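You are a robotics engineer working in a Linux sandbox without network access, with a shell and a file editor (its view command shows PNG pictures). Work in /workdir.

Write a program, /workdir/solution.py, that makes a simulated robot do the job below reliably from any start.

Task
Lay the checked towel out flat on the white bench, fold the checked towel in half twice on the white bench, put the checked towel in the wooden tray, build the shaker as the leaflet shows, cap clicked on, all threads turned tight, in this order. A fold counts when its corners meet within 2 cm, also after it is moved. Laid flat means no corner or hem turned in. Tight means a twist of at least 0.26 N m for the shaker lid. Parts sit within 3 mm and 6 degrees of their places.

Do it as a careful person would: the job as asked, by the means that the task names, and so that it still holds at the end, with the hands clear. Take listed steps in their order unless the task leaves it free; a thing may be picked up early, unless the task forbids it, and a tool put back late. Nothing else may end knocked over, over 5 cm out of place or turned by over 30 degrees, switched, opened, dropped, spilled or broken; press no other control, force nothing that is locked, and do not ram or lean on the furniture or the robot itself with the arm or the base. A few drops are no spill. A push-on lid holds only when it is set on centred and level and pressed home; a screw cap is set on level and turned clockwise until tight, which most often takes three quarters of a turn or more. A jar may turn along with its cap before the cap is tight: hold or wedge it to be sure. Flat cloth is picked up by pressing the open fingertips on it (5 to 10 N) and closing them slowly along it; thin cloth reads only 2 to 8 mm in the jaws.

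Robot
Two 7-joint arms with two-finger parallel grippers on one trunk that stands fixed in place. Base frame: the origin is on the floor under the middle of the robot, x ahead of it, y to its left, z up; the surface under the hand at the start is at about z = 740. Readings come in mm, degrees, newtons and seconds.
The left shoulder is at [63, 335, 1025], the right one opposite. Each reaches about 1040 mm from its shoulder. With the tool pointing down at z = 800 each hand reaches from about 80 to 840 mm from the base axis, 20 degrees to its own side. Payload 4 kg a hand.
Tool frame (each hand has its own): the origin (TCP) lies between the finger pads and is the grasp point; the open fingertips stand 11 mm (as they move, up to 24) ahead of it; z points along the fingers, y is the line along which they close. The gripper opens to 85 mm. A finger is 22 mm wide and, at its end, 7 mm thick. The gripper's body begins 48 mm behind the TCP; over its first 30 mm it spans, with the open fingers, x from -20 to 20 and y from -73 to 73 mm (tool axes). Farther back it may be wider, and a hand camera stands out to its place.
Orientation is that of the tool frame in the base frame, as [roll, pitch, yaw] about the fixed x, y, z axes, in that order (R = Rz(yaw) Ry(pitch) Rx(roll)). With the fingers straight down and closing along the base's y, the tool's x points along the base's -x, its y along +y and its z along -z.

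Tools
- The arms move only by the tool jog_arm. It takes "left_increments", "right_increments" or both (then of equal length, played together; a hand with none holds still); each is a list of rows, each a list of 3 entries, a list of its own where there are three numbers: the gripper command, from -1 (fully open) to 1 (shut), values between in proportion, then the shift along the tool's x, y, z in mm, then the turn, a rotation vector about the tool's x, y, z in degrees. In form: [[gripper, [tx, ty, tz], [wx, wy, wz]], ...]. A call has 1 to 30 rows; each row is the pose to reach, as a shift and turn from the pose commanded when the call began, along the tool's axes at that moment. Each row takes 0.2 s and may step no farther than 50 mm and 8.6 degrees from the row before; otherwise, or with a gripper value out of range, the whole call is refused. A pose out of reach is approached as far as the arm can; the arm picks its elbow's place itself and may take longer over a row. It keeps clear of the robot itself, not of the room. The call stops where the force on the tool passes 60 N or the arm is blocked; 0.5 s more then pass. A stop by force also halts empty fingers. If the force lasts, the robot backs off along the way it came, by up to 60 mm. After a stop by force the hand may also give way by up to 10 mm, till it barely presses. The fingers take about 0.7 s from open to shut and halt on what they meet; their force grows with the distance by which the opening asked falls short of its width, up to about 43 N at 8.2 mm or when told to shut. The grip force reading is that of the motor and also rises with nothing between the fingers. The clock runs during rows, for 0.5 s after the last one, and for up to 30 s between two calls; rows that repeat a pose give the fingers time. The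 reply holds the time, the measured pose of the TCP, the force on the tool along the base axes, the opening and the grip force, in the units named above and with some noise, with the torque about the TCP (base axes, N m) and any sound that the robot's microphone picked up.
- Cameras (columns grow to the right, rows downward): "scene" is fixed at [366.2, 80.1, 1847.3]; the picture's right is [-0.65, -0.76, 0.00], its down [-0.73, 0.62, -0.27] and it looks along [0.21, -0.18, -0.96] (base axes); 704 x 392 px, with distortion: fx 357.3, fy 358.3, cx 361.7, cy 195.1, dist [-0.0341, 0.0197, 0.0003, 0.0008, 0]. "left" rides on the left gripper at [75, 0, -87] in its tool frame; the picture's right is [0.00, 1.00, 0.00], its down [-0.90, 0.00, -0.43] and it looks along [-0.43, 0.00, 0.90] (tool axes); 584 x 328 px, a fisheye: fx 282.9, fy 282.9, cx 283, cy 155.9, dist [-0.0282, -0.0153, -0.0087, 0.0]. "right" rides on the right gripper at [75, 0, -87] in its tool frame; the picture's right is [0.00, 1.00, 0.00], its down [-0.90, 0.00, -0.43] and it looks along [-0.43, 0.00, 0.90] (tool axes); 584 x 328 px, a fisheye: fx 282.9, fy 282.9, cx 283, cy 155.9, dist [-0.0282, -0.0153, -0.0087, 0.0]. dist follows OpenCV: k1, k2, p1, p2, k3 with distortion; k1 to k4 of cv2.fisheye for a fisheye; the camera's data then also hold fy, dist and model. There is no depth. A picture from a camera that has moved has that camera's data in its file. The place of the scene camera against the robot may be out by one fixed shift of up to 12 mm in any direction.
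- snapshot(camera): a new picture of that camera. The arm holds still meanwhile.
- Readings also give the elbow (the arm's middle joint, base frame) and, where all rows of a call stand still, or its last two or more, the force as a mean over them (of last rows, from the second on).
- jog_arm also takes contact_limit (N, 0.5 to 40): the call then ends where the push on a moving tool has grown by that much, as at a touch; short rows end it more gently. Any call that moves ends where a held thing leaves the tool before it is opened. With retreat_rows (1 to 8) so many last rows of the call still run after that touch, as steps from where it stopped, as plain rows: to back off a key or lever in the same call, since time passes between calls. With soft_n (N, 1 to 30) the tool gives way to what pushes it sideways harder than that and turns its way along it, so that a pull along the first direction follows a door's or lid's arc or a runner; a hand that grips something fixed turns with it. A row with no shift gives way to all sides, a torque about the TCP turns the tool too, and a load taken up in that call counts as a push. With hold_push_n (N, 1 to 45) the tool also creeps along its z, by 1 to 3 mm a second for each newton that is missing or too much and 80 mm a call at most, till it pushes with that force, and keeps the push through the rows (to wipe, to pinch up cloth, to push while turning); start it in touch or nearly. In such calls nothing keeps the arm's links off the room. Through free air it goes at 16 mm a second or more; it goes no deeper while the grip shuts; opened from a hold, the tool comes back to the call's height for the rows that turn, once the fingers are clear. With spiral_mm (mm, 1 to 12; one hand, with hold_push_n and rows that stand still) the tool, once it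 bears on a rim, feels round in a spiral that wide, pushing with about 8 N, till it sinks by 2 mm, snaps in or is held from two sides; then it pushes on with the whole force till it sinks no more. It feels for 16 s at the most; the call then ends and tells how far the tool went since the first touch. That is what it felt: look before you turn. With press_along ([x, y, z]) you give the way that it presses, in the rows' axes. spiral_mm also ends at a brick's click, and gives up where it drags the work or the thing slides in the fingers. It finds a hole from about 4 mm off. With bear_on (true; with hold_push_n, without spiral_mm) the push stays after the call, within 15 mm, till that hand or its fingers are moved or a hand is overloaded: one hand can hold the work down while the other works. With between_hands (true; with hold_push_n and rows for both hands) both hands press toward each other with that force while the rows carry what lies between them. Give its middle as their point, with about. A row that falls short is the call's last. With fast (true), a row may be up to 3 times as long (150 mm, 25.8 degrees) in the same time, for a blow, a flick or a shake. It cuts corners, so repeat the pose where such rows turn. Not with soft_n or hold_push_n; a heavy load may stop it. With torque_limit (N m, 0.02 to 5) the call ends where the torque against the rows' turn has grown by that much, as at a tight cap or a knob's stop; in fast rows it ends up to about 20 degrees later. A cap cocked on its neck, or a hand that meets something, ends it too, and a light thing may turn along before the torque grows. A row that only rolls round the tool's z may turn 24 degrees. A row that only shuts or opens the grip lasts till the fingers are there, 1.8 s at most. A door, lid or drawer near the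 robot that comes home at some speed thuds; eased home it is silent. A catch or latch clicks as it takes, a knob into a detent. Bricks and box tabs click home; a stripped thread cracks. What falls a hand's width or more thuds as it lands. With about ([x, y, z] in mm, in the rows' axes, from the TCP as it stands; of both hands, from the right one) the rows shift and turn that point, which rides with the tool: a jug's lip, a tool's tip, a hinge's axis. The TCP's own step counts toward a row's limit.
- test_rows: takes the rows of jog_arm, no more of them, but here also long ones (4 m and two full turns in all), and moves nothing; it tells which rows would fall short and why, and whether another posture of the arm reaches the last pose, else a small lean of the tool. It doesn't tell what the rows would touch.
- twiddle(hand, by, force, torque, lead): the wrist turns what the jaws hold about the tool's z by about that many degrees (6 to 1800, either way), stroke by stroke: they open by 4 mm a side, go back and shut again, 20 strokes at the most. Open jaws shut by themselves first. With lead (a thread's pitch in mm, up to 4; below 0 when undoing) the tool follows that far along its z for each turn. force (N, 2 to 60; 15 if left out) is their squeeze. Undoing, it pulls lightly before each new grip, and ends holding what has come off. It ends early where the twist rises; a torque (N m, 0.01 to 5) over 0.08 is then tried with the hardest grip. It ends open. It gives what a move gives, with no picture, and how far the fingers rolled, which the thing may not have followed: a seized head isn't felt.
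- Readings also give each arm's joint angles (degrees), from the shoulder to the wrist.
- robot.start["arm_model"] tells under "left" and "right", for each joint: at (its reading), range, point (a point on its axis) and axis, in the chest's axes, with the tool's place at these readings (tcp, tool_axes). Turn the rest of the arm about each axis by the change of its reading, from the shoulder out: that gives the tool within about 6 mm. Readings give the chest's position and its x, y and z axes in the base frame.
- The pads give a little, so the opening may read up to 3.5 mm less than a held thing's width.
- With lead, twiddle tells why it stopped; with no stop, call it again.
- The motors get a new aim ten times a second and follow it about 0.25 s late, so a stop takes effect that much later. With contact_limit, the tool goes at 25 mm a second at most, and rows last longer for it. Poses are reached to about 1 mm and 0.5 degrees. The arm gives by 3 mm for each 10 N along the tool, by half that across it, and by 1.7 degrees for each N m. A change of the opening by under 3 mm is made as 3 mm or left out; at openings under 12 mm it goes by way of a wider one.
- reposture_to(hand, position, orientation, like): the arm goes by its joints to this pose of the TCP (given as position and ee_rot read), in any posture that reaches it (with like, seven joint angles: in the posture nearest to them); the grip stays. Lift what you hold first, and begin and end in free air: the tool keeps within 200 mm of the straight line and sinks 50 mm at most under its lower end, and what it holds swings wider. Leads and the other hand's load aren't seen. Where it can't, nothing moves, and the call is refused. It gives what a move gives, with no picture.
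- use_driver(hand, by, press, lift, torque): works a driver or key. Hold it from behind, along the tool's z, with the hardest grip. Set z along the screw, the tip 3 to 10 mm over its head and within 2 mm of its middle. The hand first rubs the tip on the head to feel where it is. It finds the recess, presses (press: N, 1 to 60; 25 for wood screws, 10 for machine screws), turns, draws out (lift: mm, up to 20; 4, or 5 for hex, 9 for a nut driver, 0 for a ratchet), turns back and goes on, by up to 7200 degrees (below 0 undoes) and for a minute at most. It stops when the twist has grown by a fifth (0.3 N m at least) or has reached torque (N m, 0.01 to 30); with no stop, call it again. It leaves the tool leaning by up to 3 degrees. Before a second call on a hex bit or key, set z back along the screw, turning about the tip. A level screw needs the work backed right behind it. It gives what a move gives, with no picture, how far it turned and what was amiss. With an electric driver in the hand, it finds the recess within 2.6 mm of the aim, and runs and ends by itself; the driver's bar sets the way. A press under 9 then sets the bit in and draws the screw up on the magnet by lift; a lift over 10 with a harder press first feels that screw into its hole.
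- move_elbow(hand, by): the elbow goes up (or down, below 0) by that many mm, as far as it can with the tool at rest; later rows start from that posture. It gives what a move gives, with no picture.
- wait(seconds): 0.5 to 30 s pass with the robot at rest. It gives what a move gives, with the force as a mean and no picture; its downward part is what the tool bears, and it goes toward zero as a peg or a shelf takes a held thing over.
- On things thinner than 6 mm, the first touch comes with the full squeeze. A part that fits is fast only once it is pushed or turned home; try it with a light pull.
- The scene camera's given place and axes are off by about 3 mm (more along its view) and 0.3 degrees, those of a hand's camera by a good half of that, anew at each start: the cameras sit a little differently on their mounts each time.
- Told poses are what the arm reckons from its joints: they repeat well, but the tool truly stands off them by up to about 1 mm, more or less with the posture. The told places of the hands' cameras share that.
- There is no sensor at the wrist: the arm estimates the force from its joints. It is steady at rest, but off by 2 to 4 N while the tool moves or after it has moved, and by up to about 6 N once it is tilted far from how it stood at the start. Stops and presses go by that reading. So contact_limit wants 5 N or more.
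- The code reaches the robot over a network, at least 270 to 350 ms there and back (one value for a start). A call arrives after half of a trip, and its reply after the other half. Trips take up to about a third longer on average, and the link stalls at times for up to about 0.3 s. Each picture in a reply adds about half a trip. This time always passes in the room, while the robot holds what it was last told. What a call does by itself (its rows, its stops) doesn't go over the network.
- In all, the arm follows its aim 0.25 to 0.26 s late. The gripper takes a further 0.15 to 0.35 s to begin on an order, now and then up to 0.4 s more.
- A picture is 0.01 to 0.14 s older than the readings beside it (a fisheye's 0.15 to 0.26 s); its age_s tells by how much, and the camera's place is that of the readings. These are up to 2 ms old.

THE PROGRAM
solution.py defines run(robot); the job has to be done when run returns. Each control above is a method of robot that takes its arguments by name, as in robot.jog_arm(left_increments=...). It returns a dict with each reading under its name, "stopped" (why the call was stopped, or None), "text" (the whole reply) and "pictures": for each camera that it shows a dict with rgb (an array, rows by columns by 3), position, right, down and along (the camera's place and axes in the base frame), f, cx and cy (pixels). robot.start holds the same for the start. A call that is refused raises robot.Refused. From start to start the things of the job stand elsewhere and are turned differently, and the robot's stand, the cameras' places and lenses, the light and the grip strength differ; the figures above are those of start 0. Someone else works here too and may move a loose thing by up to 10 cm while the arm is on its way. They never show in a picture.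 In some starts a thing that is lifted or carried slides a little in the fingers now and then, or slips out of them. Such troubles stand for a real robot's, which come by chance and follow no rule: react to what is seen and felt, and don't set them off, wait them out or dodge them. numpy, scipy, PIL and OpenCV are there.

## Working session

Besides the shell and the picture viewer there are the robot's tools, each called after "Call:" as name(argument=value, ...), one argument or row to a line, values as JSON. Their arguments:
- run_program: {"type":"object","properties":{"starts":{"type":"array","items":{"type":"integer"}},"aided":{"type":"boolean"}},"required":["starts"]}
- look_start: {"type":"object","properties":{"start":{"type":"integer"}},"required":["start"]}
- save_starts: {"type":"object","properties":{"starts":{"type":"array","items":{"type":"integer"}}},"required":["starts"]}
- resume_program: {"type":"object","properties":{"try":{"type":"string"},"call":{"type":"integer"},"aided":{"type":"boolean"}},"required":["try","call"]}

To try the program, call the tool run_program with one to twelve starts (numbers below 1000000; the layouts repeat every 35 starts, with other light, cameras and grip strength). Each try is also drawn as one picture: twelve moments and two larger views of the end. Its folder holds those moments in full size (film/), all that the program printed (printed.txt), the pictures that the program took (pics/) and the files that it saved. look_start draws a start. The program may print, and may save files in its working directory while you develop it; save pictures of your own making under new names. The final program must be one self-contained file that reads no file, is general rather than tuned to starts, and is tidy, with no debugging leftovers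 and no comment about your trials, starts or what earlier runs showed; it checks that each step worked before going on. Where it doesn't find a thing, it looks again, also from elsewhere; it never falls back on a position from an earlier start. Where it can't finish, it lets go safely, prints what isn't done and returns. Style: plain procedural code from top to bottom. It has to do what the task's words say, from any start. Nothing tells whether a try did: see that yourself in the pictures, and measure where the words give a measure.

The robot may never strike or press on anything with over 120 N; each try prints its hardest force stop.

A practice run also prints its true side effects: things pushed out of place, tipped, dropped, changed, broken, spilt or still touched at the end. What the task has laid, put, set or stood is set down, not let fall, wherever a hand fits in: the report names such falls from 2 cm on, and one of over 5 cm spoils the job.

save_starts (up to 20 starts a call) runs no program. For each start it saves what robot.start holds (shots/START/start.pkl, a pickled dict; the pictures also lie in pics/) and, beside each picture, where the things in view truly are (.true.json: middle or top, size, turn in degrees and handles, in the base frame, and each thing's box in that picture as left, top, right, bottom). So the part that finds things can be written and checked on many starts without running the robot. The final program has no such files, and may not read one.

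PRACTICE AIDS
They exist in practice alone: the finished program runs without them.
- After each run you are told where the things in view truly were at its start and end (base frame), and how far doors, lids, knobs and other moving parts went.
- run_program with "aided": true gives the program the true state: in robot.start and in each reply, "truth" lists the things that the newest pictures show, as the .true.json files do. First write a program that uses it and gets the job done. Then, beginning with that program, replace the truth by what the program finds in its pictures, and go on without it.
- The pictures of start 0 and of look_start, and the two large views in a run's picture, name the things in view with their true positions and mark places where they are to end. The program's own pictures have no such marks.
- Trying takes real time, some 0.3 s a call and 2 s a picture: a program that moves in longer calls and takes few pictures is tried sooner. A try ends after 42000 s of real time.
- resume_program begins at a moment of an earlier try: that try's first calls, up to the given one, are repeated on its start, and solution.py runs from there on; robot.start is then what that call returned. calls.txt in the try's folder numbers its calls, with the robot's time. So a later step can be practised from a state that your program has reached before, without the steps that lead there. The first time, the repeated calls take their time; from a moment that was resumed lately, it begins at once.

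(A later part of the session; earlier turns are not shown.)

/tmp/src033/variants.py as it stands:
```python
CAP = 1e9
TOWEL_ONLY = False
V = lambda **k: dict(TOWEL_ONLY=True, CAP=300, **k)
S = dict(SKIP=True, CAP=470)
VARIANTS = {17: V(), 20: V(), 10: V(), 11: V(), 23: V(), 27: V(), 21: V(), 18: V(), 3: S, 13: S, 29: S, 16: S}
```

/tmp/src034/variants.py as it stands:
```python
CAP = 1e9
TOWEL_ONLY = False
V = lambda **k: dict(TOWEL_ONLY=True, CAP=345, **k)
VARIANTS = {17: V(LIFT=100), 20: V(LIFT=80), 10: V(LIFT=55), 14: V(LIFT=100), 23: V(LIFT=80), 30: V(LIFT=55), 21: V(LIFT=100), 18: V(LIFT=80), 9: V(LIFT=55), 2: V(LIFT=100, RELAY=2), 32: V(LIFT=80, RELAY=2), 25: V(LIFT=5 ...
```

```bash
cd /workdir; sed -n 520,540p src/c_towel.py; cat src/d_shaker.py
```

```text
    sweep({"left": np.r_[centre + 160 * along, TOP + 290]}, 14, yaws={"left": angle - 90}, tilt=slant(angle, 0))
    tw("t hang", "left")  #dev
    sweep({"left": np.r_[centre + 160 * along, TOP + 255]}, 3)
    sweep({"left": np.r_[centre - 86 * along - 44 * left_of(along), TOP + 15]}, 22, 1.2, tilt=slant(angle, 30))
    tw("t laid", "left")  #dev
    tips, r = tip("left"), rot("left")
    side = np.sign(r[:2, 1] @ along)
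    retreat = [(6, 0, 13), (6, 0, 13), (10, 0, 20), (10, 0, 26), (10, 0, 26)] + [(10 + 4 * k, 7 * k, 26) for k in range(1, 9)]
    play({"left": [by_finger(tips + np.r_[-along * back, z], r, opening, side) for back, z, opening in retreat]})
    for shift in (-25, 30):
        p = np.r_[centre + [0, shift], TOP + 230]
        move("left", p, lean("left", p, -90), 85)
        mark("end")  #dev
        outline = towel_outline([snap("left")], centre, 220)
        log("    >> in tray", None if outline is None else (outline.mean(0) - centre).round())  #dev
        if outline is not None and np.linalg.norm(outline.mean(0) - centre) < 50:
            return
    raise Trouble("the towel does not lie well inside the tray")


# ---------------------------------------------------------------- the shaker's parts

# Width in the jaws, opening to come down with, radius; over the part's foot: where the fingertips meet something, where they hold.
PARTS = {"strainer": (9.3, 24, 27, 22, 24), "ball": (39, 60, 21, 0, 5), "ring": (60, 80, 32, 0, 1.5),
         "lid": (60.5, 80, 32, 0, 5), "cap": (26.7, 48, 15, 0, 6)}
# Height of a part's foot over the bench when it has been set on, how much more means that it stands on a rim, spirals to try then.
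SEATS = {"strainer": (129, 8, (5, 8)), "ring": (124.5, 14, ()), "lid": (143, 3, (5,)), "cap": (157.5, 7, (5, 8))}
RIM = 151  # height of the bottle's mouth
# Where the right hand looks over the parts: ahead of the bench's edge, to the left of the towel's middle, pitch.
LOOKOUTS = ((160, -223, 0), (290, -263, -20), (130, -70, 0), (320, -90, -10), (90, -330, 0))

loose = {}  # the parts still to be put in, and where they were last seen


def open_bench(name):
    """A test for the points where this part may lie."""
    taken = [(loose["strainer"], 35)] if name == "ball" and loose.get("strainer") is not None else []
    if scene.get("held"):
        taken += [(scene["work"] + [0, y], radius) for y, radius in ((0, 45), (70, 80), (150, 90))]
    taken += [(p, 22) for p in scene["outline"][::60]]
    rim = tray_rim(-50, 600)

    def test(points):
        x, y = points[..., 0], points[..., 1]
        far = np.maximum(scene["foot"](y) + 10, scene["edge"] + 410) if name in PARTS else scene["edge"] + 450
        good = (x > scene["edge"] - 5) & (x < far) & (y < rim - 10)
        for (a, b), radius in taken:
            good &= (x - a) ** 2 + (y - b) ** 2 > radius ** 2
        return good
    return test


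def note_parts(pics):
    centre = np.array([scene["edge"] + 215, scene["middle"][1] - 170])
    for name in loose:
        test = open_bench(name)
        place, score = max((spot(pic, name, centre, 330, allowed=test) for pic in pics), key=lambda found: found[1])
        loose[name] = place if score >= 1 else None
        log("    >> seen", name, place.round(), round(float(score), 1))  #dev
    if not scene.get("held"):
        scene["bottle"] = bottle_pose(pics, centre, 330, open_bench("bottle"))
        log("    >> seen bottle", scene["bottle"])  #dev


def fly(p, yaw=0, tilt=UPRIGHT):
    """Takes the empty right hand to a place, over the top of everything."""
    r = lean("right", p, yaw, tilt)
    if np.linalg.norm((p - pos("right"))[:2]) > 130 or np.linalg.norm(turn_vector(r @ rot("right").T)) > 25:
        if pos("right")[2] < TOP + 215:
            move("right", np.r_[pos("right")[:2], TOP + 230])
        above = np.r_[p[:2], max(p[2], TOP + 230)]
        swing("right", above, lean("right", above, yaw, tilt))
    move("right", p, r, 85)


def survey(wanted=None):
    """Looks over the parts from two places, and from more as long as the wanted one is not seen."""
    pics = []
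    for x, y, pitch in LOOKOUTS:
        fly(np.array([scene["edge"] + x, scene["middle"][1] + y, TOP + 270]), 0, (0, pitch, 0))
        mark("survey")  #dev
        pics.append(snap("right"))
        if len(pics) >= 2:
            note_parts(pics)
            if wanted is None or dict(loose, bottle=scene["bottle"])[wanted] is not None:
                return pics
    raise Trouble(f"the {wanted} was not found")


def locate(name):
    """Looks at a part from right above it, and gives that picture."""
    for _ in range(6):
        if loose[name] is None:
            survey(name)
        guess = loose[name]
        if scene.get("held") and np.linalg.norm(guess - scene["work"]) < 110:
            step_aside(guess)
        fly(np.r_[guess, TOP + 190])
        mark("close " + name)  #dev
        pic = snap("right")
        place, score = spot(pic, name, guess, 110, allowed=open_bench(name))
        log("    >> close", name, (place - scene["bias"]).round(1), round(float(score), 1))  #dev
        loose[name] = place - scene["bias"] if score >= 1 else None
        if score >= 1 and np.linalg.norm(place - guess) < 25:
            return pic
    raise Trouble(f"the {name} was not found")


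def obstacles(but):
    """What stands about on the bench, as (place, radius, top)."""
    things = [(place, PARTS[name][2] + 22 * (name == "ring"), TOP + 48) for name, place in loose.items() if place is not None and name != but]
    if scene["bottle"] and but != "bottle":
        middle, tilt, _ = scene["bottle"]
        things.append((middle[:2], 34 if tilt < 20 else 80, TOP + 174))
    return things


def lowest(place, r, drop, things):
    """The lowest height at which the right hand, with a load that reaches down by drop, clears everything here."""
    outline = ((place, 48, -drop), (place, 78, 30), (place + 75 * r[:2, 0], 38, 55))
    return max([TOP + 20 + drop] + [top + 10 - under for centre, radius, top in things for p, reach, under in outline
                                    if np.linalg.norm(p - centre) < radius + reach])


def free_yaw(centre, opening, things):
    """The least turn of the hand at which its fingers, and beside the bottle its body, have room."""
    def room(yaw):
        ahead, across = heading(yaw)[:2], heading(yaw + 90)[:2]
        fingers = [(centre + side * across * (opening / 2 + s), 12) for side in (1, -1) for s in (0, 12)]
        body = [(centre + side * across * 55, 22) for side in (1, -1)] + [(centre + 75 * ahead, 35)]
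        return min([6] + [np.linalg.norm(p - place) - radius - reach for place, radius, top in things
                          for p, reach in fingers + body * (top > TOP + 60)])
    return max(range(-90, 91, 10), key=lambda yaw: room(yaw) - abs(yaw) / 30)


def grasp(name):
    """Feels for the surface beside a part and takes the part. Gives the TCP's place as seen from the middle of its foot."""
    width, opening, _, met, held = PARTS[name]
    for _ in range(5):
        pic, centre, things = locate(name), loose[name], obstacles(name)
        loop = [(centre + 44 * heading(loop_heading(pic, centre, TOP + 12))[:2], 24, TOP)] if name == "ring" else []
        yaw = free_yaw(centre, opening, things + loop)
        r = lean("right", np.r_[centre, TOP + 70], yaw)
        place, reach = centre - 10 * r[:2, 2], tip_reach(opening)
        if abs(yaw) > 25:
            swing("right", np.r_[place, TOP + 200], r)
        move("right", np.r_[place, max(TOP + 58 + reach, lowest(place, r, reach, things))], r, opening)
        touched = sink("right", TOP - 7 + met + reach)
        level = pos("right")[2] - reach - met
        log("    >> touch", name, yaw, touched, round(level, 1))  #dev
        if touched and level < TOP + (16 if name == "ball" else 12):
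            play({"right": [(np.r_[place, level + held + tip_reach(width)], r, opening)] * 2})
            jaws("right", 0)
            log("    >> got", name, gap("right"))  #dev
            if holds(name):
                return pos("right") - np.r_[centre, level]
            jaws("right", opening)
        move("right", np.r_[place, TOP + 190])
    raise Trouble(f"the {name} could not be picked up")


def holds(name):
    width, slack = (60, 6) if name == "bottle" else (PARTS[name][0], 9 if name == "ball" else 4.5)
    return abs(gap("right") - width) < slack


def bring(name, grip, place):
    """Carries a part low over the bench to above this place. Tells whether it is still in the fingers."""
    start, r, things = pos("right")[:2], rot("right"), obstacles(name)
    stops = np.linspace(start, place + grip[:2], 2 + int(np.linalg.norm(place + grip[:2] - start) / 28))
    heights = [lowest(p, r, grip[2], things) for p in stops]
    way = [np.r_[p, max(heights[max(k - 1, 0):k + 2])] for k, p in enumerate(stops)] + [np.r_[stops[-1], heights[-1]]] * 2
    way[0][2] = max(way[0][2], pos("right")[2])
    play({"right": [(p, r, 0) for p in way]})
    if holds(name):
        return True
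    log("    >> SLIPPED", name)  #dev
    if name in loose:
        loose[name] = pos("right")[:2] if pos("right")[2] - grip[2] < TOP + 70 else None
    rise()
    return False


def rise(z=TOP + 230):
    move("right", np.r_[pos("right")[:2], max(z, pos("right")[2])], step=30)


def set_down(name, grip, place):
    if bring(name, grip, place):
        sink("right", TOP - 8 + grip[2])
        jaws("right", PARTS[name][1])
        loose[name] = place
        rise(TOP + 190)


def free_place(pics, near):
    """An even, empty place among the parts."""
    points = grid((scene["edge"] + 200, scene["middle"][1] - 265), 190, TOP + 4, 2.0)
    steps = [np.hypot(*np.gradient(cv2.GaussianBlur(np.log(sample(pic, points).mean(-1) + 0.1), (7, 7), 0))) for pic in pics]
    seen = np.isfinite(steps)
    even = seen.any(0) & (np.where(seen, steps, 0).sum(0) < 0.05 * seen.sum(0))
    room = np.minimum(2 * cv2.distanceTransform(np.uint8(even), cv2.DIST_L2, 3), 30)
    for place, radius, _ in obstacles(None):
        room += np.minimum(np.linalg.norm(points[..., :2] - place, axis=-1) - radius - 50, 0)
    inside = (abs(points[..., 0] - scene["edge"] - 250) < 125) & (abs(points[..., 1] - points[..., 1].mean()) < 55)
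    score = np.where(inside, room - np.linalg.norm(points[..., :2] - near, axis=-1) / 60, -999)
    return points[np.unravel_index(score.argmax(), score.shape)][:2]


def make_room(pics):
    """Moves the parts that lie where the towel is to be spread. Tells whether the hand went over to them."""
    def in_the_way():
        return [name for name, place in loose.items() if place is not None and place[1] > scene["middle"][1] - WIDE / 2 - 28]
    note_parts(pics)
    if not in_the_way():
        return False
    move("left", pos("left") + [0, 100, 0])
    pics = survey()
    for _ in range(4):
        for name in in_the_way():
            place = free_place(pics, loose[name])
            log("    >> clear", name, place)  #dev
            set_down(name, grasp(name), place)
    rise()
    return True


# ---------------------------------------------------------------- the bottle

def locate_bottle():
    for _ in range(6):
        if scene["bottle"] is None:
            survey("bottle")
        guess = scene["bottle"][0][:2]
        fly(np.r_[guess, TOP + 250])
        mark("close bottle")  #dev
        scene["bottle"] = bottle_pose([snap("right")], guess, 180, open_bench("bottle"))
        log("    >> close bottle", scene["bottle"])  #dev
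        if scene["bottle"] and np.linalg.norm(scene["bottle"][0][:2] - guess) < 30:
            return scene["bottle"]
    raise Trouble("the bottle was not found")


def raise_bottle(middle, tilt, az):
    """Stands a toppled bottle up. Where the hand can't get at it for that, it lays it nearer, with its mouth ahead."""
    p, yaw = middle + 12 * bottle_axis(tilt, az), float(np.clip(az, -160, 170))
    for pitch in np.arange(tilt - (58 if abs(az) < 60 else 90), -41, -1):
        r = turn(UP * yaw) @ turn([0, pitch, 0]) @ down(0)
        if wrist_span("right", p, r) < 716:
            break
    slant, (x, y) = tilt - pitch, scene["work"]
    swing("right", p - 70 * r[:, 2] + 70 * UP, r)
    move("right", p - 70 * r[:, 2], r, 85)
    move("right", p - 2 * r[:, 2], step=15, contact_limit=12)
    jaws("right", 0)
    if slant < 76:
        place, height, r = np.array([max(x + 60, 560), y]), 87, turn(UP * -10) @ turn([0, -slant, 0]) @ down(0)
    else:
        place, height, r = np.array([min(x, 520), y - 20]), 31, turn([0, 90 - slant, 0]) @ down(0)
    log("    >> raise", slant, pitch, yaw, gap("right"))  #dev
    if holds("bottle"):
        move("right", p + [-25, 0, 90], step=20)
    if holds("bottle"):
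        swing("right", np.r_[place, TOP + 160], r)
    if holds("bottle"):
        move("right", np.r_[place, TOP + height + 16], step=20)
        sink("right", TOP + height - 12)
    scene["bottle"] = (pos("right"), 0, 0)
    jaws("right", 85)
    move("right", pos("right") - 60 * rot("right")[:, 2] + 10 * UP, step=20)
    rise(TOP + 260)


def shift_bottle(centre):
    """Carries the standing bottle to the work place. Tells whether it got there."""
    r = lean("right", np.r_[centre, TOP + 185], 0)
    move("right", np.r_[centre, TOP + 185], r)
    if not move("right", np.r_[centre, TOP + 118], step=15, contact_limit=10):
        jaws("right", 0)
    there = holds("bottle") and bring("bottle", np.array([0, 0, 118]), scene["work"]) and sink("right", TOP + 100)
    scene["bottle"] = (pos("right"), 0, 0)
    jaws("right", 85)
    rise(TOP + 250)
    return there


def hold_bottle():
    """The left hand takes the bottle from the side. Tells whether it has it."""
    r = turn(heading(-175) * 60) @ down(95)
    p = np.r_[scene["work"] - 6 * heading(-85)[:2], TOP + 63]
    swing("left", np.r_[scene["work"] + [0, 190], TOP + 190], r)
    move("left", p - 80 * r[:, 2], r, 85)
    move("left", p, step=15)
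    jaws("left", 0)
    scene["held"] = abs(gap("left") - 59) < 6
    if not scene["held"]:
        release_bottle()
    return scene["held"]


def step_aside(place):
    """The left hand carries the bottle away from a part that has come to lie beside it."""
    x, y = scene["work"]
    choices = np.clip([place[0] - 135, place[0] + 135], max(scene["edge"] + 70, 380), min(scene["edge"] + 340, 670))
    shift = max(choices, key=lambda to: min(abs(to - place[0]), 120) + 30 * ((to - place[0]) * (x - place[0]) > 0)) - x
    log("    >> step aside", shift)  #dev
    rise()
    play({"left": [here("left", 0, (shift * s, 0, z)) for s, z in ((0, 6), (0.25, 8), (0.5, 8), (0.75, 8), (1, 8), (1, 4), (1, 0), (1, 0))]})
    scene["work"] = np.array([x + shift, y])
    scene["bottle"] = (np.r_[scene["work"], TOP + 75], 0, 0)


def release_bottle():
    jaws("left", 85)
    move("left", pos("left") - 110 * rot("left")[:, 2])
    move("left", pos("left") + [0, 90, 70])


def stand_bottle():
    scene.update(outline=np.empty((0, 2)), bottle=None)
    scene["work"] = np.array([min(scene["edge"] + 250, 580), min(scene["middle"][1] - 3, tray_rim(100, 400) - 170)])
    clear = np.r_[scene["work"] + [0, 380], TOP + 260]
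    move("left", clear, lean("left", clear, -90), 85)
    placed = False
    for _ in range(10):
        middle, tilt, az = locate_bottle()
        if tilt > 20:
            raise_bottle(middle, tilt, az)
            placed = False
        elif not placed or np.linalg.norm(middle[:2] - scene["work"]) > 10:
            placed = shift_bottle(middle[:2])
        elif hold_bottle():
            scene["bottle"] = (np.r_[scene["work"], TOP + 75], 0, 0)
            return
    raise Trouble("the bottle could not be stood up and held")


# ---------------------------------------------------------------- building the shaker

def side_place():
    """A clear place beside the bottle."""
    x, y = scene["work"] + [110, -95]
    return np.array([min(x, scene["foot"](y) - 65), y])


def hook_on(grip):
    """Dips one side of the ring or lid down beside the neck, draws that side against the neck and levels it there."""
    r = rot("right")
    way = unit(r[:, 0] * [1, 1, 0])

    def pose(offset, z, tilt):
        slant = turn(np.cross(UP, way) * tilt)
        return np.r_[scene["work"], TOP + RIM + z] + offset * way + slant @ grip, slant @ r, 0
    dip = [(4, z, 12) for z in (20, 20, 12, 6, 3, 1.5, 1.5)] + [(offset, 1.5, 12) for offset in (2, 0, -1.5, -2.5, -2.5)]
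    play({"right": [pose(*step) for step in dip + [(-2.5, 0, 8), (-2.5, -1.5, 4), (-2.5, -3, 0), (-1, -4, 0), (0, -4, 0)]]})


def seat(name, grip):
    """Lowers the held part on to the bottle, feeling round for its place if it bears on a rim. Tells whether it went in."""
    height, slack, spirals = SEATS[name]
    if name in ("ring", "lid"):
        hook_on(grip)
        log("    >> hooked", now["reply"]["right_force"])  #dev
    for spiral in (*spirals, 0):
        sink("right", TOP + height + grip[2] - 6)
        log("    >> seat", name, round(pos("right")[2] - grip[2], 1), ((pos("right") - grip)[:2] - scene["work"]).round(1))  #dev
        tw("seat " + name, "right")  #dev
        if pos("right")[2] - grip[2] < TOP + height + slack:
            return holds(name)
        if spiral and holds(name):
            bear({"right": [here("right", 0)] * 3}, 10, spiral_mm=spiral, press_along=downward("right"))
    return False


def fit(name, finish):
    """Fetches a part, brings it over the bottle and finishes it there. The lid and the cap are first set level on the bench."""
    for _ in range(5):
        grip = grasp(name)
        if name in ("lid", "cap") and np.linalg.norm(loose[name] - side_place()) > 20:
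            set_down(name, grip, side_place())
        elif bring(name, grip, scene["work"]):
            if finish(name, grip):
                del loose[name]
                rise()
                return
            rise(TOP + 190 + grip[2])
            set_down(name, grip, side_place())
    raise Trouble(f"the {name} could not be put on")


def drop_in(name, grip):
    if sink("right", TOP + 147 + grip[2], 8):
        return False
    jaws("right", 52)
    return True


def set_on(name, grip):
    if not seat(name, grip):
        return False
    jaws("right", PARTS[name][1] - 8)
    return True


def twist(by, **options):
    """Turns the lid stroke by stroke. Gives how far the fingers rolled, and whether the twist rose."""
    stopped = call("twiddle", hand="right", by=by, force=20, lead=math.copysign(3.5, by), **options)
    now["right"] = gap("right")
    return abs(float(re.search(r"fingers rolled: (\S+)", now["reply"]["text"])[1])), "torque" in stopped


def screw_on(name, grip):
    if not seat(name, grip):
        return False
    total, tight = 0, False
    while not tight and total < 2000:
        rolled_by, tight = twist(1080, torque=0.42)
        total += max(rolled_by, 1 if tight else 300)
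    tw("screwed", "right")  #dev
    if tight and total > 250:
        jaws("right", 76)
        return True
    twist(-total - 180 if tight else -180)
    jaws("right", 0)
    return False


def click_on(name, grip):
    now["heard"] = ""
    clicked = lambda: bool(re.search("snap|click", now["heard"]))
    if not seat(name, grip):
        return False
    bear({"right": [here("right", 0)] * 10}, 45, press_along=downward("right"))
    tw("pressed", "right")  #dev
    jaws("right", 40)
    for _ in range(3):
        if not clicked():
            move("right", np.r_[pos("right")[:2], TOP + 215], step=15)
            jaws("right", 0)
            sink("right", TOP + 192)
            bear({"right": [here("right", 0)] * 10}, 45, press_along=downward("right"))
            tw("pressed again", "right")  #dev
    if not clicked():
        raise Trouble("the cap was not heard to click")
    return True


def true_up_camera():
    """The strainer in the bottle's mouth is at a known place: where the camera sees it tells the camera's own error."""
    fly(np.r_[scene["work"], TOP + 300])
    mark("bias")  #dev
    place, score = spot(snap("right"), "strainer", scene["work"], 15, TOP + SEATS["strainer"][0])
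    log("    >> bias", (place - scene["work"]).round(1), round(float(score), 1))  #dev
    if score >= 1 and np.linalg.norm(place - scene["work"]) < 6:
        scene["bias"] = place - scene["work"]


def build_shaker():
    stand_bottle()
    fit("ball", drop_in)
    fit("strainer", set_on)
    true_up_camera()
    fit("ring", set_on)
    fit("lid", screw_on)
    fit("cap", click_on)
    release_bottle()
    tw("end", "right")  #dev


# ---------------------------------------------------------------- the job

def spread_towel():
    pics = find_scene()
    if make_room(pics) | nudge_tray():
        pics = look_down(scene["middle"])
    lay_flat(pics)


def let_go_safely():
    """Lowers what the hands hold till it is borne, opens them and draws them back."""
    holding = [hand for hand in HANDS if now[hand] == 0 and gap(hand) > 0.4 and not (hand == "left" and scene.get("held"))]
    hanging = [hand for hand in holding if gap(hand) < 7 and pos(hand)[2] > TOP + 170]
    try:
        if hanging:
            ahead = max(0, scene["edge"] + 250 - min(pos(hand)[0] for hand in hanging))
            glide({hand: here(hand, 0, (ahead, 0, 0)) for hand in hanging})
        for hand in holding:
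            move(hand, pos(hand) - UP * max(0, tip(hand)[2] - TOP - 15), step=5, contact_limit=8)
    except (Trouble, now["robot"].Refused):
        print("What the hands hold could not be lowered all the way.")
    for hand in reversed(HANDS):
        try:
            jaws(hand, min(85, gap(hand) + 25))
            move(hand, pos(hand) - 70 * rot(hand)[:, 2] + 30 * UP, step=20)
        except (Trouble, now["robot"].Refused):
            print(f"The {hand} hand could not be drawn back.")


def run(robot):
    for memory in (now, aim, scene, loose):
        memory.clear()
    now.update(robot=robot, reply=robot.start, heard="", left=85, right=85)
    scene.update(bias=np.zeros(2))
    loose.update(dict.fromkeys(PARTS))
    steps = [("laying the towel flat", spread_towel), ("the first fold", fold_across), ("the second fold", fold_along),
             ("putting the towel in the tray", put_in_tray), ("building the shaker", build_shaker)]
    return dev_run(steps)  #dev
    for k, (_, step) in enumerate(steps):
        try:
            step()
        except (Trouble, robot.Refused) as trouble:
            let_go_safely()
            print(f"Stopped: {trouble}. Not done: {', '.join(name for name, _ in steps[k:])}.")
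            return
    print("The towel lies folded in the tray and the shaker is built.")
```

```bash
cd /workdir; cat src/z_dev.py; cat src/variants.py; cat build.py; cat ed.py
```

```text
import time, traceback
LOG = open("log.txt", "w")
DEV = dict(n=0, pics=0, tag="", t0=time.time())
SHORT = {"wire mixing ball": "ball", "strainer": "strainer", "carry ring": "ring", "shaker lid": "lid", "spout cap": "cap", "shaker bottle": "bottle"}


class Cap(BaseException):
    pass


def log(*a):
    print(*a, file=LOG, flush=True)


def log_reply(control, arguments, reply):
    DEV["n"] += 1
    if reply["t"] > CAP:
        raise Cap()
    who = [f.name for f in traceback.extract_stack()[:-2] if f.name not in ("play", "move", "call")][-2:]
    for h in HANDS:
        if arguments.get("hand") == h or h + "_increments" in arguments:
            log(DEV["n"], "t", reply["t"], h[0], reply[h + "_position"], [round(v) for v in reply[h + "_ee_rot"]], "F", reply[h + "_force"], "gap", reply[h + "_finger_gap"], reply[h + "_finger_force"], "q", [round(v) for v in reply[h + "_joint angles"]], "el", [round(v) for v in reply[h + "_elbow"]], "/".join(who), reply["stopped"] or "")
    for text in reply["text"].split("\n"):
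        if text and not text.startswith(("t:", "left_", "right_", "chest", "left joints allow", "right joints allow", "hardest", "stops so far", "stopped")):
            log("    !!", text)


def mark(tag):
    DEV["tag"] = tag


def log_snap(hand, reply):
    DEV["n"] += 1
    log(DEV["n"], "snap", hand, gap(hand), DEV["tag"])
    for t in reply.get("truth", []):
        if t["name"] == "checked towel":
            log("   TW", DEV["tag"], DEV["n"], [[int(a) for a in c] for c in t["own_corners"]], t["lies_open"], t["top_z"])
        elif t["name"] in SHORT:
            log("   AT", SHORT[t["name"]], t["centre"], t["tilt"], t["yaw"], t["foot_top_z"])
        elif t["name"] == "linen tray":
            log("   TR", t["top"], t["yaw"] + 90)


def tw(tag, hand):
    mark(tag)
    snap(hand)
    mark("")


def which(robot):
    st = robot.start
    v = np.array(st["left_position"][:2] + st["right_position"][:2] + list(st["pictures"]["scene"]["position"]) + list(st["pictures"]["right"]["position"]) + list(st["pictures"]["left"]["position"]))
    s = min(TAB, key=lambda s: np.linalg.norm(np.array(TAB[s]) - v))
    return s if np.linalg.norm(np.array(TAB[s]) - v) < 2 else None


def dump_towel():
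    p = np.array([scene["edge"] + 200, scene["middle"][1] - 280, 1000])
    rise(); swing("right", p, lean("right", p, 0))
    p = np.r_[scene["middle"] + [0, 100], 1000]
    move("left", np.r_[max(pos("left")[0], 380), pos("left")[1], 960]); swing("left", p, lean("left", p, -90)); jaws("left", 85)
    outline = towel_outline([snap("left")], scene["middle"], 330)
    if outline is not None and outline.mean(0)[1] < tray_rim(0, 500):
        c = outline[np.linalg.norm(outline - outline.mean(0), axis=1).argmin()]
        pinch({"left": (c, -90)}, 60)
        sweep({"left": np.r_[c, 1130]}, 9)
        sweep({"left": np.r_[scene["tray"][0] + [0, 60], 1130]}, 9)
        sweep({"left": np.r_[scene["tray"][0] + [0, 40], 830]}, 8)
        let_go(["left"], 50, 160)


def trials(name, offsets):
    grip = None
    for off in offsets:
        if grip is None:
            grip = grasp(name)
            if not bring(name, grip, scene["work"]):
                grip = None
                continue
        work = scene["work"]
        scene["work"] = work + off
        ok = seat(name, grip)
        scene["work"] = work
        log("    >> TRIAL", name, off, ok)
        if ok:
            z = TOP + SEATS[name][0] + grip[2] + 0.3
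            play({"right": [(np.r_[work + grip[:2], z], rot("right"), 72)] * 4 + [(np.r_[work + grip[:2], z], rot("right"), 0)] * 5})
            if off is offsets[-1]:
                jaws("right", 72); rise(); del loose[name]
                return
            move("right", pos("right") + 45 * UP, step=10)
        else:
            rise(TOP + 190 + grip[2])
            set_down(name, grip, side_place())
            grip = None


def trial_run(v):
    stand_bottle()
    fit("strainer", set_on)
    true_up_camera()
    for name in ("ring", "lid"):
        if v.get(name):
            trials(name, v[name])


def dev_run(steps):
    s = which(now["robot"])
    v = VARIANTS.get(s, {})
    globals().update(v)
    log("    >> variant", s, v)
    try:
        try:
            if v.get("SKIP"):
                make_room(find_scene())
                raise Trouble("skipped")
            for name, step in steps[:4]:
                log("    >> STEP", name, now["reply"]["t"])
                step()
        except Trouble as e:
            log("    !! TROUBLE", e, [f.name for f in traceback.extract_tb(e.__traceback__)])
            print("TROUBLE", e)
            if not v.get("SKIP"):
                tw("trouble", "left"); snap("right")
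                let_go_safely()
            if not TOWEL_ONLY:
                dump_towel()
        if not TOWEL_ONLY:
            log("    >> STEP shaker", now["reply"]["t"])
            trial_run(v) if v.get("ring") or v.get("lid") else build_shaker()
        log("    >> STEP end", now["reply"]["t"])
    except Cap:
        log("    !! CAP")
    except Exception as e:
        log("    !! EXC", traceback.format_exc())
        print("EXC", traceback.format_exc().split("\n")[-2][:100])
        let_go_safely()
CAP = 1e9
TOWEL_ONLY = False
VARIANTS = {}
import sys,re
src=''.join(open('/workdir/src/'+f).read() for f in('a_motion.py','b_eyes.py','c_towel.py','d_shaker.py'))
if sys.argv[1]=='dev':
    src+=open('/workdir/src/z_dev.py').read()+'\n\n'+open('/workdir/which.py').readline()+open('/workdir/src/variants.py').read()
else:
    src=''.join(l for l in src.splitlines(True) if not l.rstrip().endswith('#dev'))
open(sys.argv[2] if len(sys.argv)>2 else '/workdir/solution.py','w').write(src)
def sub(f,a,b):
    s=open(f).read(); assert s.count(a)>=1,(f,a[:60]); open(f,'w').write(s.replace(a,b,1))
def between(f,a,b,new):
    s=open(f).read(); i=s.index(a); j=s.index(b,i); open(f,'w').write(s[:i]+new+s[j:])
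A='/workdir/src/a_motion.py';C='/workdir/src/c_towel.py';B='/workdir/src/b_eyes.py';D='/workdir/src/d_shaker.py';Z='/workdir/src/z_dev.py'
```

```bash
cd /workdir; cat src/b_eyes.py
```

```text
# ---------------------------------------------------------------- pictures

PITCH = 39.0  # of the towel's checks


def bent(pic, angle):
    """Distance from the picture's centre, in focal lengths, of a ray at this angle to the camera's axis."""
    k = pic["dist"]
    return angle * (1 + k[0] * angle ** 2 + k[1] * angle ** 4 + k[2] * angle ** 6 + k[3] * angle ** 8)


def project(pic, points):
    d = np.asarray(points, float) - pic["position"]
    x, y, z = d @ np.array(pic["right"]), d @ np.array(pic["down"]), d @ np.array(pic["along"])
    r = np.hypot(x, y) + 1e-9
    scale = bent(pic, np.minimum(np.arctan2(r, z), 1.3)) / r
    return np.stack([pic["cx"] + pic["f"] * scale * x, pic["cy"] + pic["fy"] * scale * y], -1)


def prepared(pic, opening):
    """A hand camera's picture with the bench scaled to white, and with the pixels that the fingers leave free."""
    rgb = pic["rgb"].astype(np.float32)
    middle = rgb[:190, 70:-70].reshape(-1, 3)
    low, high = np.percentile(middle.min(1), (55, 92))
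    white = np.median(middle[(middle.min(1) >= low) & (middle.min(1) <= high)], 0)
    y, x = np.indices(rgb.shape[:2])
    x, y = (x - pic["cx"]) / pic["f"], (y - pic["cy"]) / pic["fy"]
    angles = np.linspace(0, 1.3, 100)
    angle = np.interp(np.hypot(x, y), bent(pic, angles), angles)
    z = np.hypot(x, y) / np.tan(angle + 1e-9) + 1e-9
    back = np.maximum(0.90 * y + 0.43 * z, 1e-6)
    ahead = 64 * (0.90 * z - 0.43 * y) / back - 87
    aside = abs(x) / back
    finger = (86 * aside > opening / 2 - 4) & ((64 * aside < opening / 2 + 14) | (ahead < -14))
    hidden = (ahead < -38) | (ahead < tip_reach(opening) + 3) & finger
    return dict(pic, rgb=rgb / white, free=~hidden & (angle < 0.98))


def snap(hand):
    reply = now["robot"].snapshot(camera=hand)
    log_snap(hand, reply)  #dev
    return prepared(reply["pictures"][hand], gap(hand))


def sample(pic, points, image=None):
    """The picture's values at a grid of points; nan where it does not show them."""
    uv = project(pic, points).astype(np.float32)
    image = (pic["rgb"] if image is None else image).astype(np.float32)
    image[~pic["free"]] = math.nan
    return cv2.remap(image, uv[..., 0], uv[..., 1], cv2.INTER_LINEAR, borderValue=(math.nan,) * 3)


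def grid(centre, half, z, step):
    a = np.arange(-half, half + step / 2, step)
    x, y = np.meshgrid(centre[0] + a, centre[1] + a, indexing="ij")
    return np.stack([x, y, np.full_like(x, z)], -1)


def disc(mm, step=2.0):
    n = int(mm / step) | 1
    return cv2.getStructuringElement(cv2.MORPH_ELLIPSE, (n, n))


def ramp(v, low, high):
    return np.clip((v - low) / (high - low), 0, 1).astype(np.float32)


def hue(pic, name):
    """How much each pixel has the colour of a thing, from 0 to 1."""
    rgb = cv2.GaussianBlur(pic["rgb"], (0, 0), 0.7)
    r, g, b = np.moveaxis(rgb / (rgb.sum(-1, keepdims=True) + 0.15), -1, 0)
    if name == "cap":
        return ramp(g - b, 0.06, 0.2) * ramp(g - r, 0.0, 0.04)
    if name == "ring":
        return cv2.morphologyEx(ramp(r - b, 0.08, 0.3) * ramp(r - g, 0.04, 0.14), cv2.MORPH_TOPHAT, disc(44))
    if name == "lid":
        return ramp(b - r, 0.08, 0.2) * ramp(b - g, 0.04, 0.1)
    if name == "bottle":
        return ramp(np.minimum(g, b) - r, 0.02, 0.06) * ramp(g - b, -0.07, -0.04)
    if name == "tray":
        return ramp(r - b, 0.08, 0.16) * ramp(g - b, 0.0, 0.03)
    plain = 1 - ramp(np.ptp(rgb, axis=-1) / (rgb.mean(-1) + 0.1), 0.25, 0.45)
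    if name == "strainer":
        return np.log(rgb.mean(-1) + 0.1) * plain
    grey = np.log(rgb.mean(-1) + 0.1)
    return np.minimum(abs(grey - cv2.medianBlur(grey, 5)) + abs(grey - cv2.GaussianBlur(grey, (0, 0), 2)) / 2, 0.15) * cv2.erode(plain, disc(14)) / 0.15


def band(inner, outer, step, reach):
    r = np.linalg.norm(grid((0, 0), reach, 0, step), axis=-1)
    k = ramp(r, inner - step / 2, inner + step / 2) ** (inner > 0) * (1 - ramp(r, outer - step / 2, outer + step / 2))
    return k / k.sum()


LOOKS = {"ball": (19, (9, 18), (23, 28), 0.2), "strainer": (22, (20, 25), (8, 17), 0.45), "ring": (6, (26, 30), (14, 23), 0.3),
         "lid": (14, (0, 29), (33, 39), 0.5), "cap": (10, (0, 13), (16, 21), 0.5)}


def spot(pic, name, centre, half, foot=TOP + 4, allowed=None):
    """The best match of a small part in a picture: its place and how clear it is (1 is the least that counts)."""
    height, inside, outside, least = LOOKS[name]
    points = grid(centre, half + 42, foot + height, 1.5)
    like = sample(pic, points, hue(pic, name))
    seen = np.isfinite(like).astype(np.float32)
    plus, minus = band(*inside, 1.5, 42), band(*outside, 1.5, 42)
    mean = lambda image, kernel: cv2.filter2D(image, -1, kernel, borderType=cv2.BORDER_CONSTANT)
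    like = np.nan_to_num(like)
    score = mean(like, plus) / (mean(seen, plus) + 1e-6) - mean(like, minus) / (mean(seen, minus) + 1e-6)
    good = (mean(seen, plus) > 0.9) & (mean(seen, minus) > 0.7) & (np.linalg.norm(points[..., :2] - centre[:2], axis=-1) < half)
    if allowed:
        good &= allowed(points)
    score = np.where(good, score, 0)
    i, j = np.unravel_index(score.argmax(), score.shape)
    near = np.linalg.norm(points - points[i, j], axis=-1) < 7
    weight = np.maximum(score[near] - 0.85 * score[i, j], 0) + 1e-9
    return weight @ points[near][:, :2] / weight.sum(), score[i, j] / least


def loop_heading(pic, centre, z):
    """The direction in which the ring's loop stands out."""
    turns = np.arange(0, 360, 5)
    like = sample(pic, np.array([[np.r_[centre, z] + r * heading(a) for r in range(36, 56, 2)] for a in turns]), hue(pic, "ring"))
    return bearing(np.nansum(like, 1) @ np.array([heading(a) for a in turns]))


def bottle_axis(tilt, az):
    return heading(az) * math.sin(math.radians(tilt)) + UP * math.cos(math.radians(tilt))


def bottle_middle(x, y, tilt):
    return np.array([x, y, TOP + 2 + 75 * math.cos(math.radians(tilt)) + 29 * math.sin(math.radians(tilt))])


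def bottle_misfit(views, x, y, tilt, az):
    """How badly the outline of a bottle in this pose matches the teal in the pictures: -1 is a perfect match."""
    axis, side = bottle_axis(tilt, az), heading(az + 90)
    angles = np.linspace(0, 2 * math.pi, 24, endpoint=False)[:, None]
    circle = np.cos(angles) * side + np.sin(angles) * np.cross(axis, side)
    shell = bottle_middle(x, y, tilt) + np.vstack([r * circle + along * axis for along, r in ((-75, 29), (50, 29), (75, 26.5))])
    gain = total = 0
    for pic, like in views:
        outline = np.zeros(like.shape, np.uint8)
        cv2.fillConvexPoly(outline, cv2.convexHull(np.int32(project(pic, shell) * 16)), 255, cv2.LINE_AA, 4)
        outline = outline * pic["free"] / np.float32(255)
        gain += np.sum(outline * (2 * like - 1))
        total += like.sum()
    return -gain / max(total, 1)


def bottle_pose(pics, centre, half, allowed):
    """Fits a cylinder to the teal: its middle, its tilt and the heading of its mouth."""
    points = grid(centre, half, TOP + 30, 3.0)
    views, blobs = [], []
    for pic in pics:
        like = hue(pic, "bottle") * pic["free"]
        blob = cv2.morphologyEx(np.uint8(like > 0.5), cv2.MORPH_CLOSE, disc(30))
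        count, labels = cv2.connectedComponents(cv2.morphologyEx(blob, cv2.MORPH_OPEN, disc(30)))
        found = [(sample(pic, points, labels == k) > 0.5) & allowed(points) for k in range(1, count)]
        if found and max(map(np.sum, found)) > 150:
            k = np.argmax(list(map(np.sum, found)))
            contours = cv2.findContours(np.uint8(labels == k + 1), cv2.RETR_EXTERNAL, cv2.CHAIN_APPROX_SIMPLE)[0]
            body = cv2.drawContours(np.zeros_like(blob), contours, -1, 1, -1)
            views.append((pic, np.maximum(like * cv2.dilate(body, disc(14)), cv2.erode(body, disc(10)))))
            blobs.append((pic["position"][:2], points[found[k]][:, :2]))
    if not views:
        return None
    eye, blob = max(blobs, key=lambda b: len(b[1]))
    c = blob.mean(0)
    az = bearing(np.linalg.svd(blob - c, full_matrices=False)[2][0])

    def fit(pose, start, steps):
        f = minimize(lambda v: bottle_misfit(views, *pose(v)), start, method="Nelder-Mead",
                     options=dict(initial_simplex=np.vstack([start, start + np.diag(steps)]), xatol=0.3, fatol=1e-3, maxfev=170))
        return f.fun, pose(f.x)
    fits = [fit(lambda v: (*v, 0, 0), c + (eye - c) * 0.2, (12, 12))]
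    if fits[0][0] > -0.88:
        fits += [fit(lambda v: (*v[:2], np.clip(v[2], 50, 90), v[3]), np.r_[c, 80, a], (15, 15, -20, 12)) for a in (az, az + 180)]
    misfit, (x, y, tilt, az) = min(fits)
    middle = bottle_middle(x, y, tilt)
    if tilt > 78:
        ends = np.array([[middle + 20 * UP + heading(az) * way * k for k in range(52, 66)] for way in (1, -1)])
        shade = np.nanmean([np.nanmean(sample(pic, ends), (1, 2)) for pic, _ in views], 0)
        tilt, az = 90, az + 180 * (shade[0] < shade[1])
    return (middle, tilt, (az + 180) % 360 - 180) if misfit < -0.5 else None


def dark_checks(pic, z):
    """Where the dark squares of the towel's pattern lie."""
    points = grid(np.array(pic["position"]) + 60 * np.array(pic["along"]), 330, z, 2.0)
    grey = sample(pic, points).mean(-1)
    seen = np.isfinite(grey)
    grey = cv2.GaussianBlur(np.where(seen, grey, 0.9), (0, 0), 1.3)
    lows = (grey <= cv2.erode(grey, np.ones((9, 9)))) & (cv2.erode(np.uint8(seen), np.ones((7, 7))) > 0)
    lows[:12] = lows[-12:] = lows[:, :12] = lows[:, -12:] = False
    angles = np.arange(24) * math.pi / 12
    found = []
    for i, j in np.argwhere(lows):
        ring = grey[np.round(i + 8 * np.cos(angles)).astype(int), np.round(j + 8 * np.sin(angles)).astype(int)]
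        if grey[i, j] < 0.52 * np.median(ring) and np.percentile(ring, 20) > 1.45 * grey[i, j]:
            weight = np.maximum(0.6 * grey[i, j] + 0.4 * np.percentile(ring, 20) - grey[i - 4:i + 5, j - 4:j + 5], 0)
            found.append(np.tensordot(weight, points[i - 4:i + 5, j - 4:j + 5, :2]) / weight.sum())
    return found


def lattice(pics, z):
    """The largest patch of dark squares in rows and columns: {(row, column): place}, rows counted from the far one, columns from the right."""
    dots = []
    for pic in pics:
        for p in dark_checks(pic, z):
            twin = [k for k, q in enumerate(dots) if np.linalg.norm(p - q) < 14]
            if twin:
                dots[twin[0]] = (dots[twin[0]] + p) / 2
            else:
                dots.append(p)
    dots = np.array(dots).reshape(-1, 2)
    best, tried = {}, set()
    for seed in range(len(dots)):
        d = dots - dots[seed]
        d = d[abs(np.linalg.norm(d, axis=1) - PITCH) < 5]
        if seed in tried or len(d) != 4:
            continue
        axes = np.array([d[d[:, 0].argmax()], d[d[:, 1].argmax()]])
        if abs(np.linalg.det(axes)) < 0.85 * PITCH ** 2 or axes[0, 0] < 0.85 * PITCH:
            continue
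        cells, used, todo = {(0, 0): dots[seed]}, {seed}, [(0, 0)]
        for i, j in todo:
            for step in ((1, 0), (-1, 0), (0, 1), (0, -1)):
                cell = (i + step[0], j + step[1])
                miss = np.linalg.norm(dots - cells[i, j] - step @ axes, axis=1)
                k = miss.argmin()
                if cell not in cells and k not in used and miss[k] < 11:
                    cells[cell] = dots[k]
                    used.add(k)
                    todo.append(cell)
        tried |= used
        best = max(best, cells, key=len)
    if len(best) < 12:
        return {}
    index = np.array(list(best))
    right = max(range(index[:, 1].min(), index[:, 1].max()), key=lambda j: ((index[:, 1] >= j) & (index[:, 1] < j + 8)).sum() + 2 * (index[:, 1] == j).sum())
    far = max((i for i in index[:, 0] if (index[:, 0] == i).sum() >= 5), default=index[:, 0].max())
    return {(far - i, j - right): p for (i, j), p in best.items() if i <= far and 0 <= j - right < 8}


def check_at(cells, row, column):
    """The place of a square, reckoned from the nearest ones seen, and the towel's two directions there."""
    index, places = np.array(list(cells), float), np.array(list(cells.values()))
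    away = abs(index - [row, column]) @ [1, 1.5]
    weight = 1 / (1 + away[:, None] ** 2 / 9)
    axes = np.linalg.lstsq(np.c_[index, np.ones(len(index))] * weight, places * weight, rcond=None)[0][:2]
    k = away.argmin()
    return places[k] + ([row, column] - index[k]) @ axes, -unit(axes[0]), unit(axes[1])


def towel_outline(pics, centre, half):
    """Points of the bench that the towel covers."""
    points = grid(centre, half, TOP + 3, 2.0)
    dots = np.array([p for pic in pics for p in dark_checks(pic, TOP + 3)]).reshape(-1, 2)
    apart = np.linalg.norm(dots[:, None] - dots, axis=-1)
    dots = dots[(abs(apart - PITCH) < 6).sum(1) >= 2]
    cover = np.zeros(points.shape[:2], np.uint8)
    for i, j in np.int32((dots - points[0, 0, :2]) / 2):
        cv2.circle(cover, (j, i), 15, 1, -1)
    count, labels, stats, _ = cv2.connectedComponentsWithStats(cover)
    if count < 2 or stats[1:, 4].max() < 5000:
        return None
    return points[labels == 1 + stats[1:, 4].argmax()][:, :2]


def line_strength(pics, origin, angle, xs, ys):
    """For lines across the bench at these distances from origin: the share of each that shows an edge."""
    x, y = np.meshgrid(xs, ys, indexing="ij")
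    points = np.r_[origin, TOP] + x[..., None] * heading(angle) + y[..., None] * heading(angle + 90)
    shares = []
    for pic in pics:
        shade = cv2.GaussianBlur(np.log(sample(pic, points) + 0.1), (3, 5), 0)
        step = abs(np.gradient(shade, axis=0)).max(-1) / (xs[1] - xs[0])
        seen = np.isfinite(step)
        shares.append((np.where(seen, np.tanh(step / 0.03), 0).sum(1), seen.sum(1)))
    return sum(s[0] for s in shares) / np.maximum(sum(s[1] for s in shares), len(ys) / 2)


def front_edge(pics, y, near, far):
    """The x of the bench's front edge, between near and far: the last clear edge that runs right across."""
    found = []
    for pic in pics:
        xs = np.arange(near, far, 1.0)
        share = line_strength([pic], (0, y), 0, xs, np.arange(-130, 131, 3.0))
        if share.max() > 0.6:
            k = np.flatnonzero(share > 0.85 * share.max())[-1]
            weight = np.maximum(share - 0.7 * share.max(), 0) * (abs(xs - xs[k]) < 9)
            found.append(weight @ xs / weight.sum())
    return np.mean(found) if found and np.ptp(found) < 12 else None


def leaflet_foot(pics, y, near, far):
    """The first long edge behind the work: a function that gives its x at any y."""
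    xs = np.arange(near, far, 2.0)
    turns = np.arange(-24, 25, 1.5)
    share = np.array([line_strength(pics, (0, y) + heading(0)[:2] * near, a, xs - near, np.arange(-150, 151, 5.0)) for a in turns])
    if share.max() < 0.33:
        return lambda at: far + 0 * at
    best = share.max(1).argmax()
    x = xs[np.flatnonzero(share[best] > 0.5 * share.max())[0]]
    a = math.radians(turns[best])
    return lambda at: near + (x - near) / math.cos(a) - math.tan(a) * (at - y)


def tray_pose(pics, centre, edge):
    """The middle of the tray and the heading of its long side."""
    points = grid(centre, 360, TOP + 20, 4.0)
    likes = np.array([sample(pic, points, hue(pic, "tray")) for pic in pics])
    seen = np.isfinite(likes) & (points[..., 0] > edge + 15)
    like = np.where(seen, 2 * likes - 1, 0).sum(0) / np.maximum(seen.sum(0), 1)
    plate = grid((0, 0), 200, 0, 4.0)
    best = (0,)
    for angle in np.arange(-45, 45, 1.5):
        out = np.maximum(abs(plate @ heading(angle)) - 145, abs(plate @ heading(angle + 90)) - 110)
        kernel = np.clip(-out / 2, -1, 1) * (out < 16) * np.where(out < -16, 0.3, 1)
        score = cv2.filter2D(np.float32(like), -1, np.float32(kernel / abs(kernel).sum()), borderType=cv2.BORDER_CONSTANT)
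        i, j = np.unravel_index(score.argmax(), score.shape)
        best = max(best, (score[i, j], angle, i, j))
    return (points[best[2:]][:2], best[1]) if best[0] > 0.3 else None


def hem_reach(pics, cells):
    """How far the stripes run on beyond the far row of squares, column by column."""
    reach = []
    for column in range(8):
        p, u, w = check_at(cells, 0, column)
        points = np.array([[np.r_[p + u * k + w * s, TOP + 3] for s in range(-16, 17, 2)] for k in range(10, 46, 2)])
        pic = max(pics, key=lambda q: (np.isfinite(sample(q, points)).sum(), -np.linalg.norm(q["position"][:2] - p)))
        grey = sample(pic, points).mean(-1)
        sides = grey[:, -3:].mean(1) if column < 7 else grey[:, :3].mean(1)
        ended = grey[:, 5:12].min(1) > 0.8 * np.minimum(sides, grey[:, :3].mean(1))
        reach.append(8 + 2 * np.argmax(np.r_[ended, True]))
    return np.array(reach)


def end_check(pic, guess, along, across, slack=6):
    """The square near guess that lies farthest along and across."""
    dots = [p for p in dark_checks(pic, TOP + 4) if np.linalg.norm(p - guess) < 125]
    paired = [p for p in dots if np.linalg.norm(p - guess) < 75
              and any(abs(np.linalg.norm(p - q) - PITCH) < slack and (p - q) @ along > 30 for q in dots)]
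    return max(paired, key=lambda p: p @ (along + across), default=None)
```

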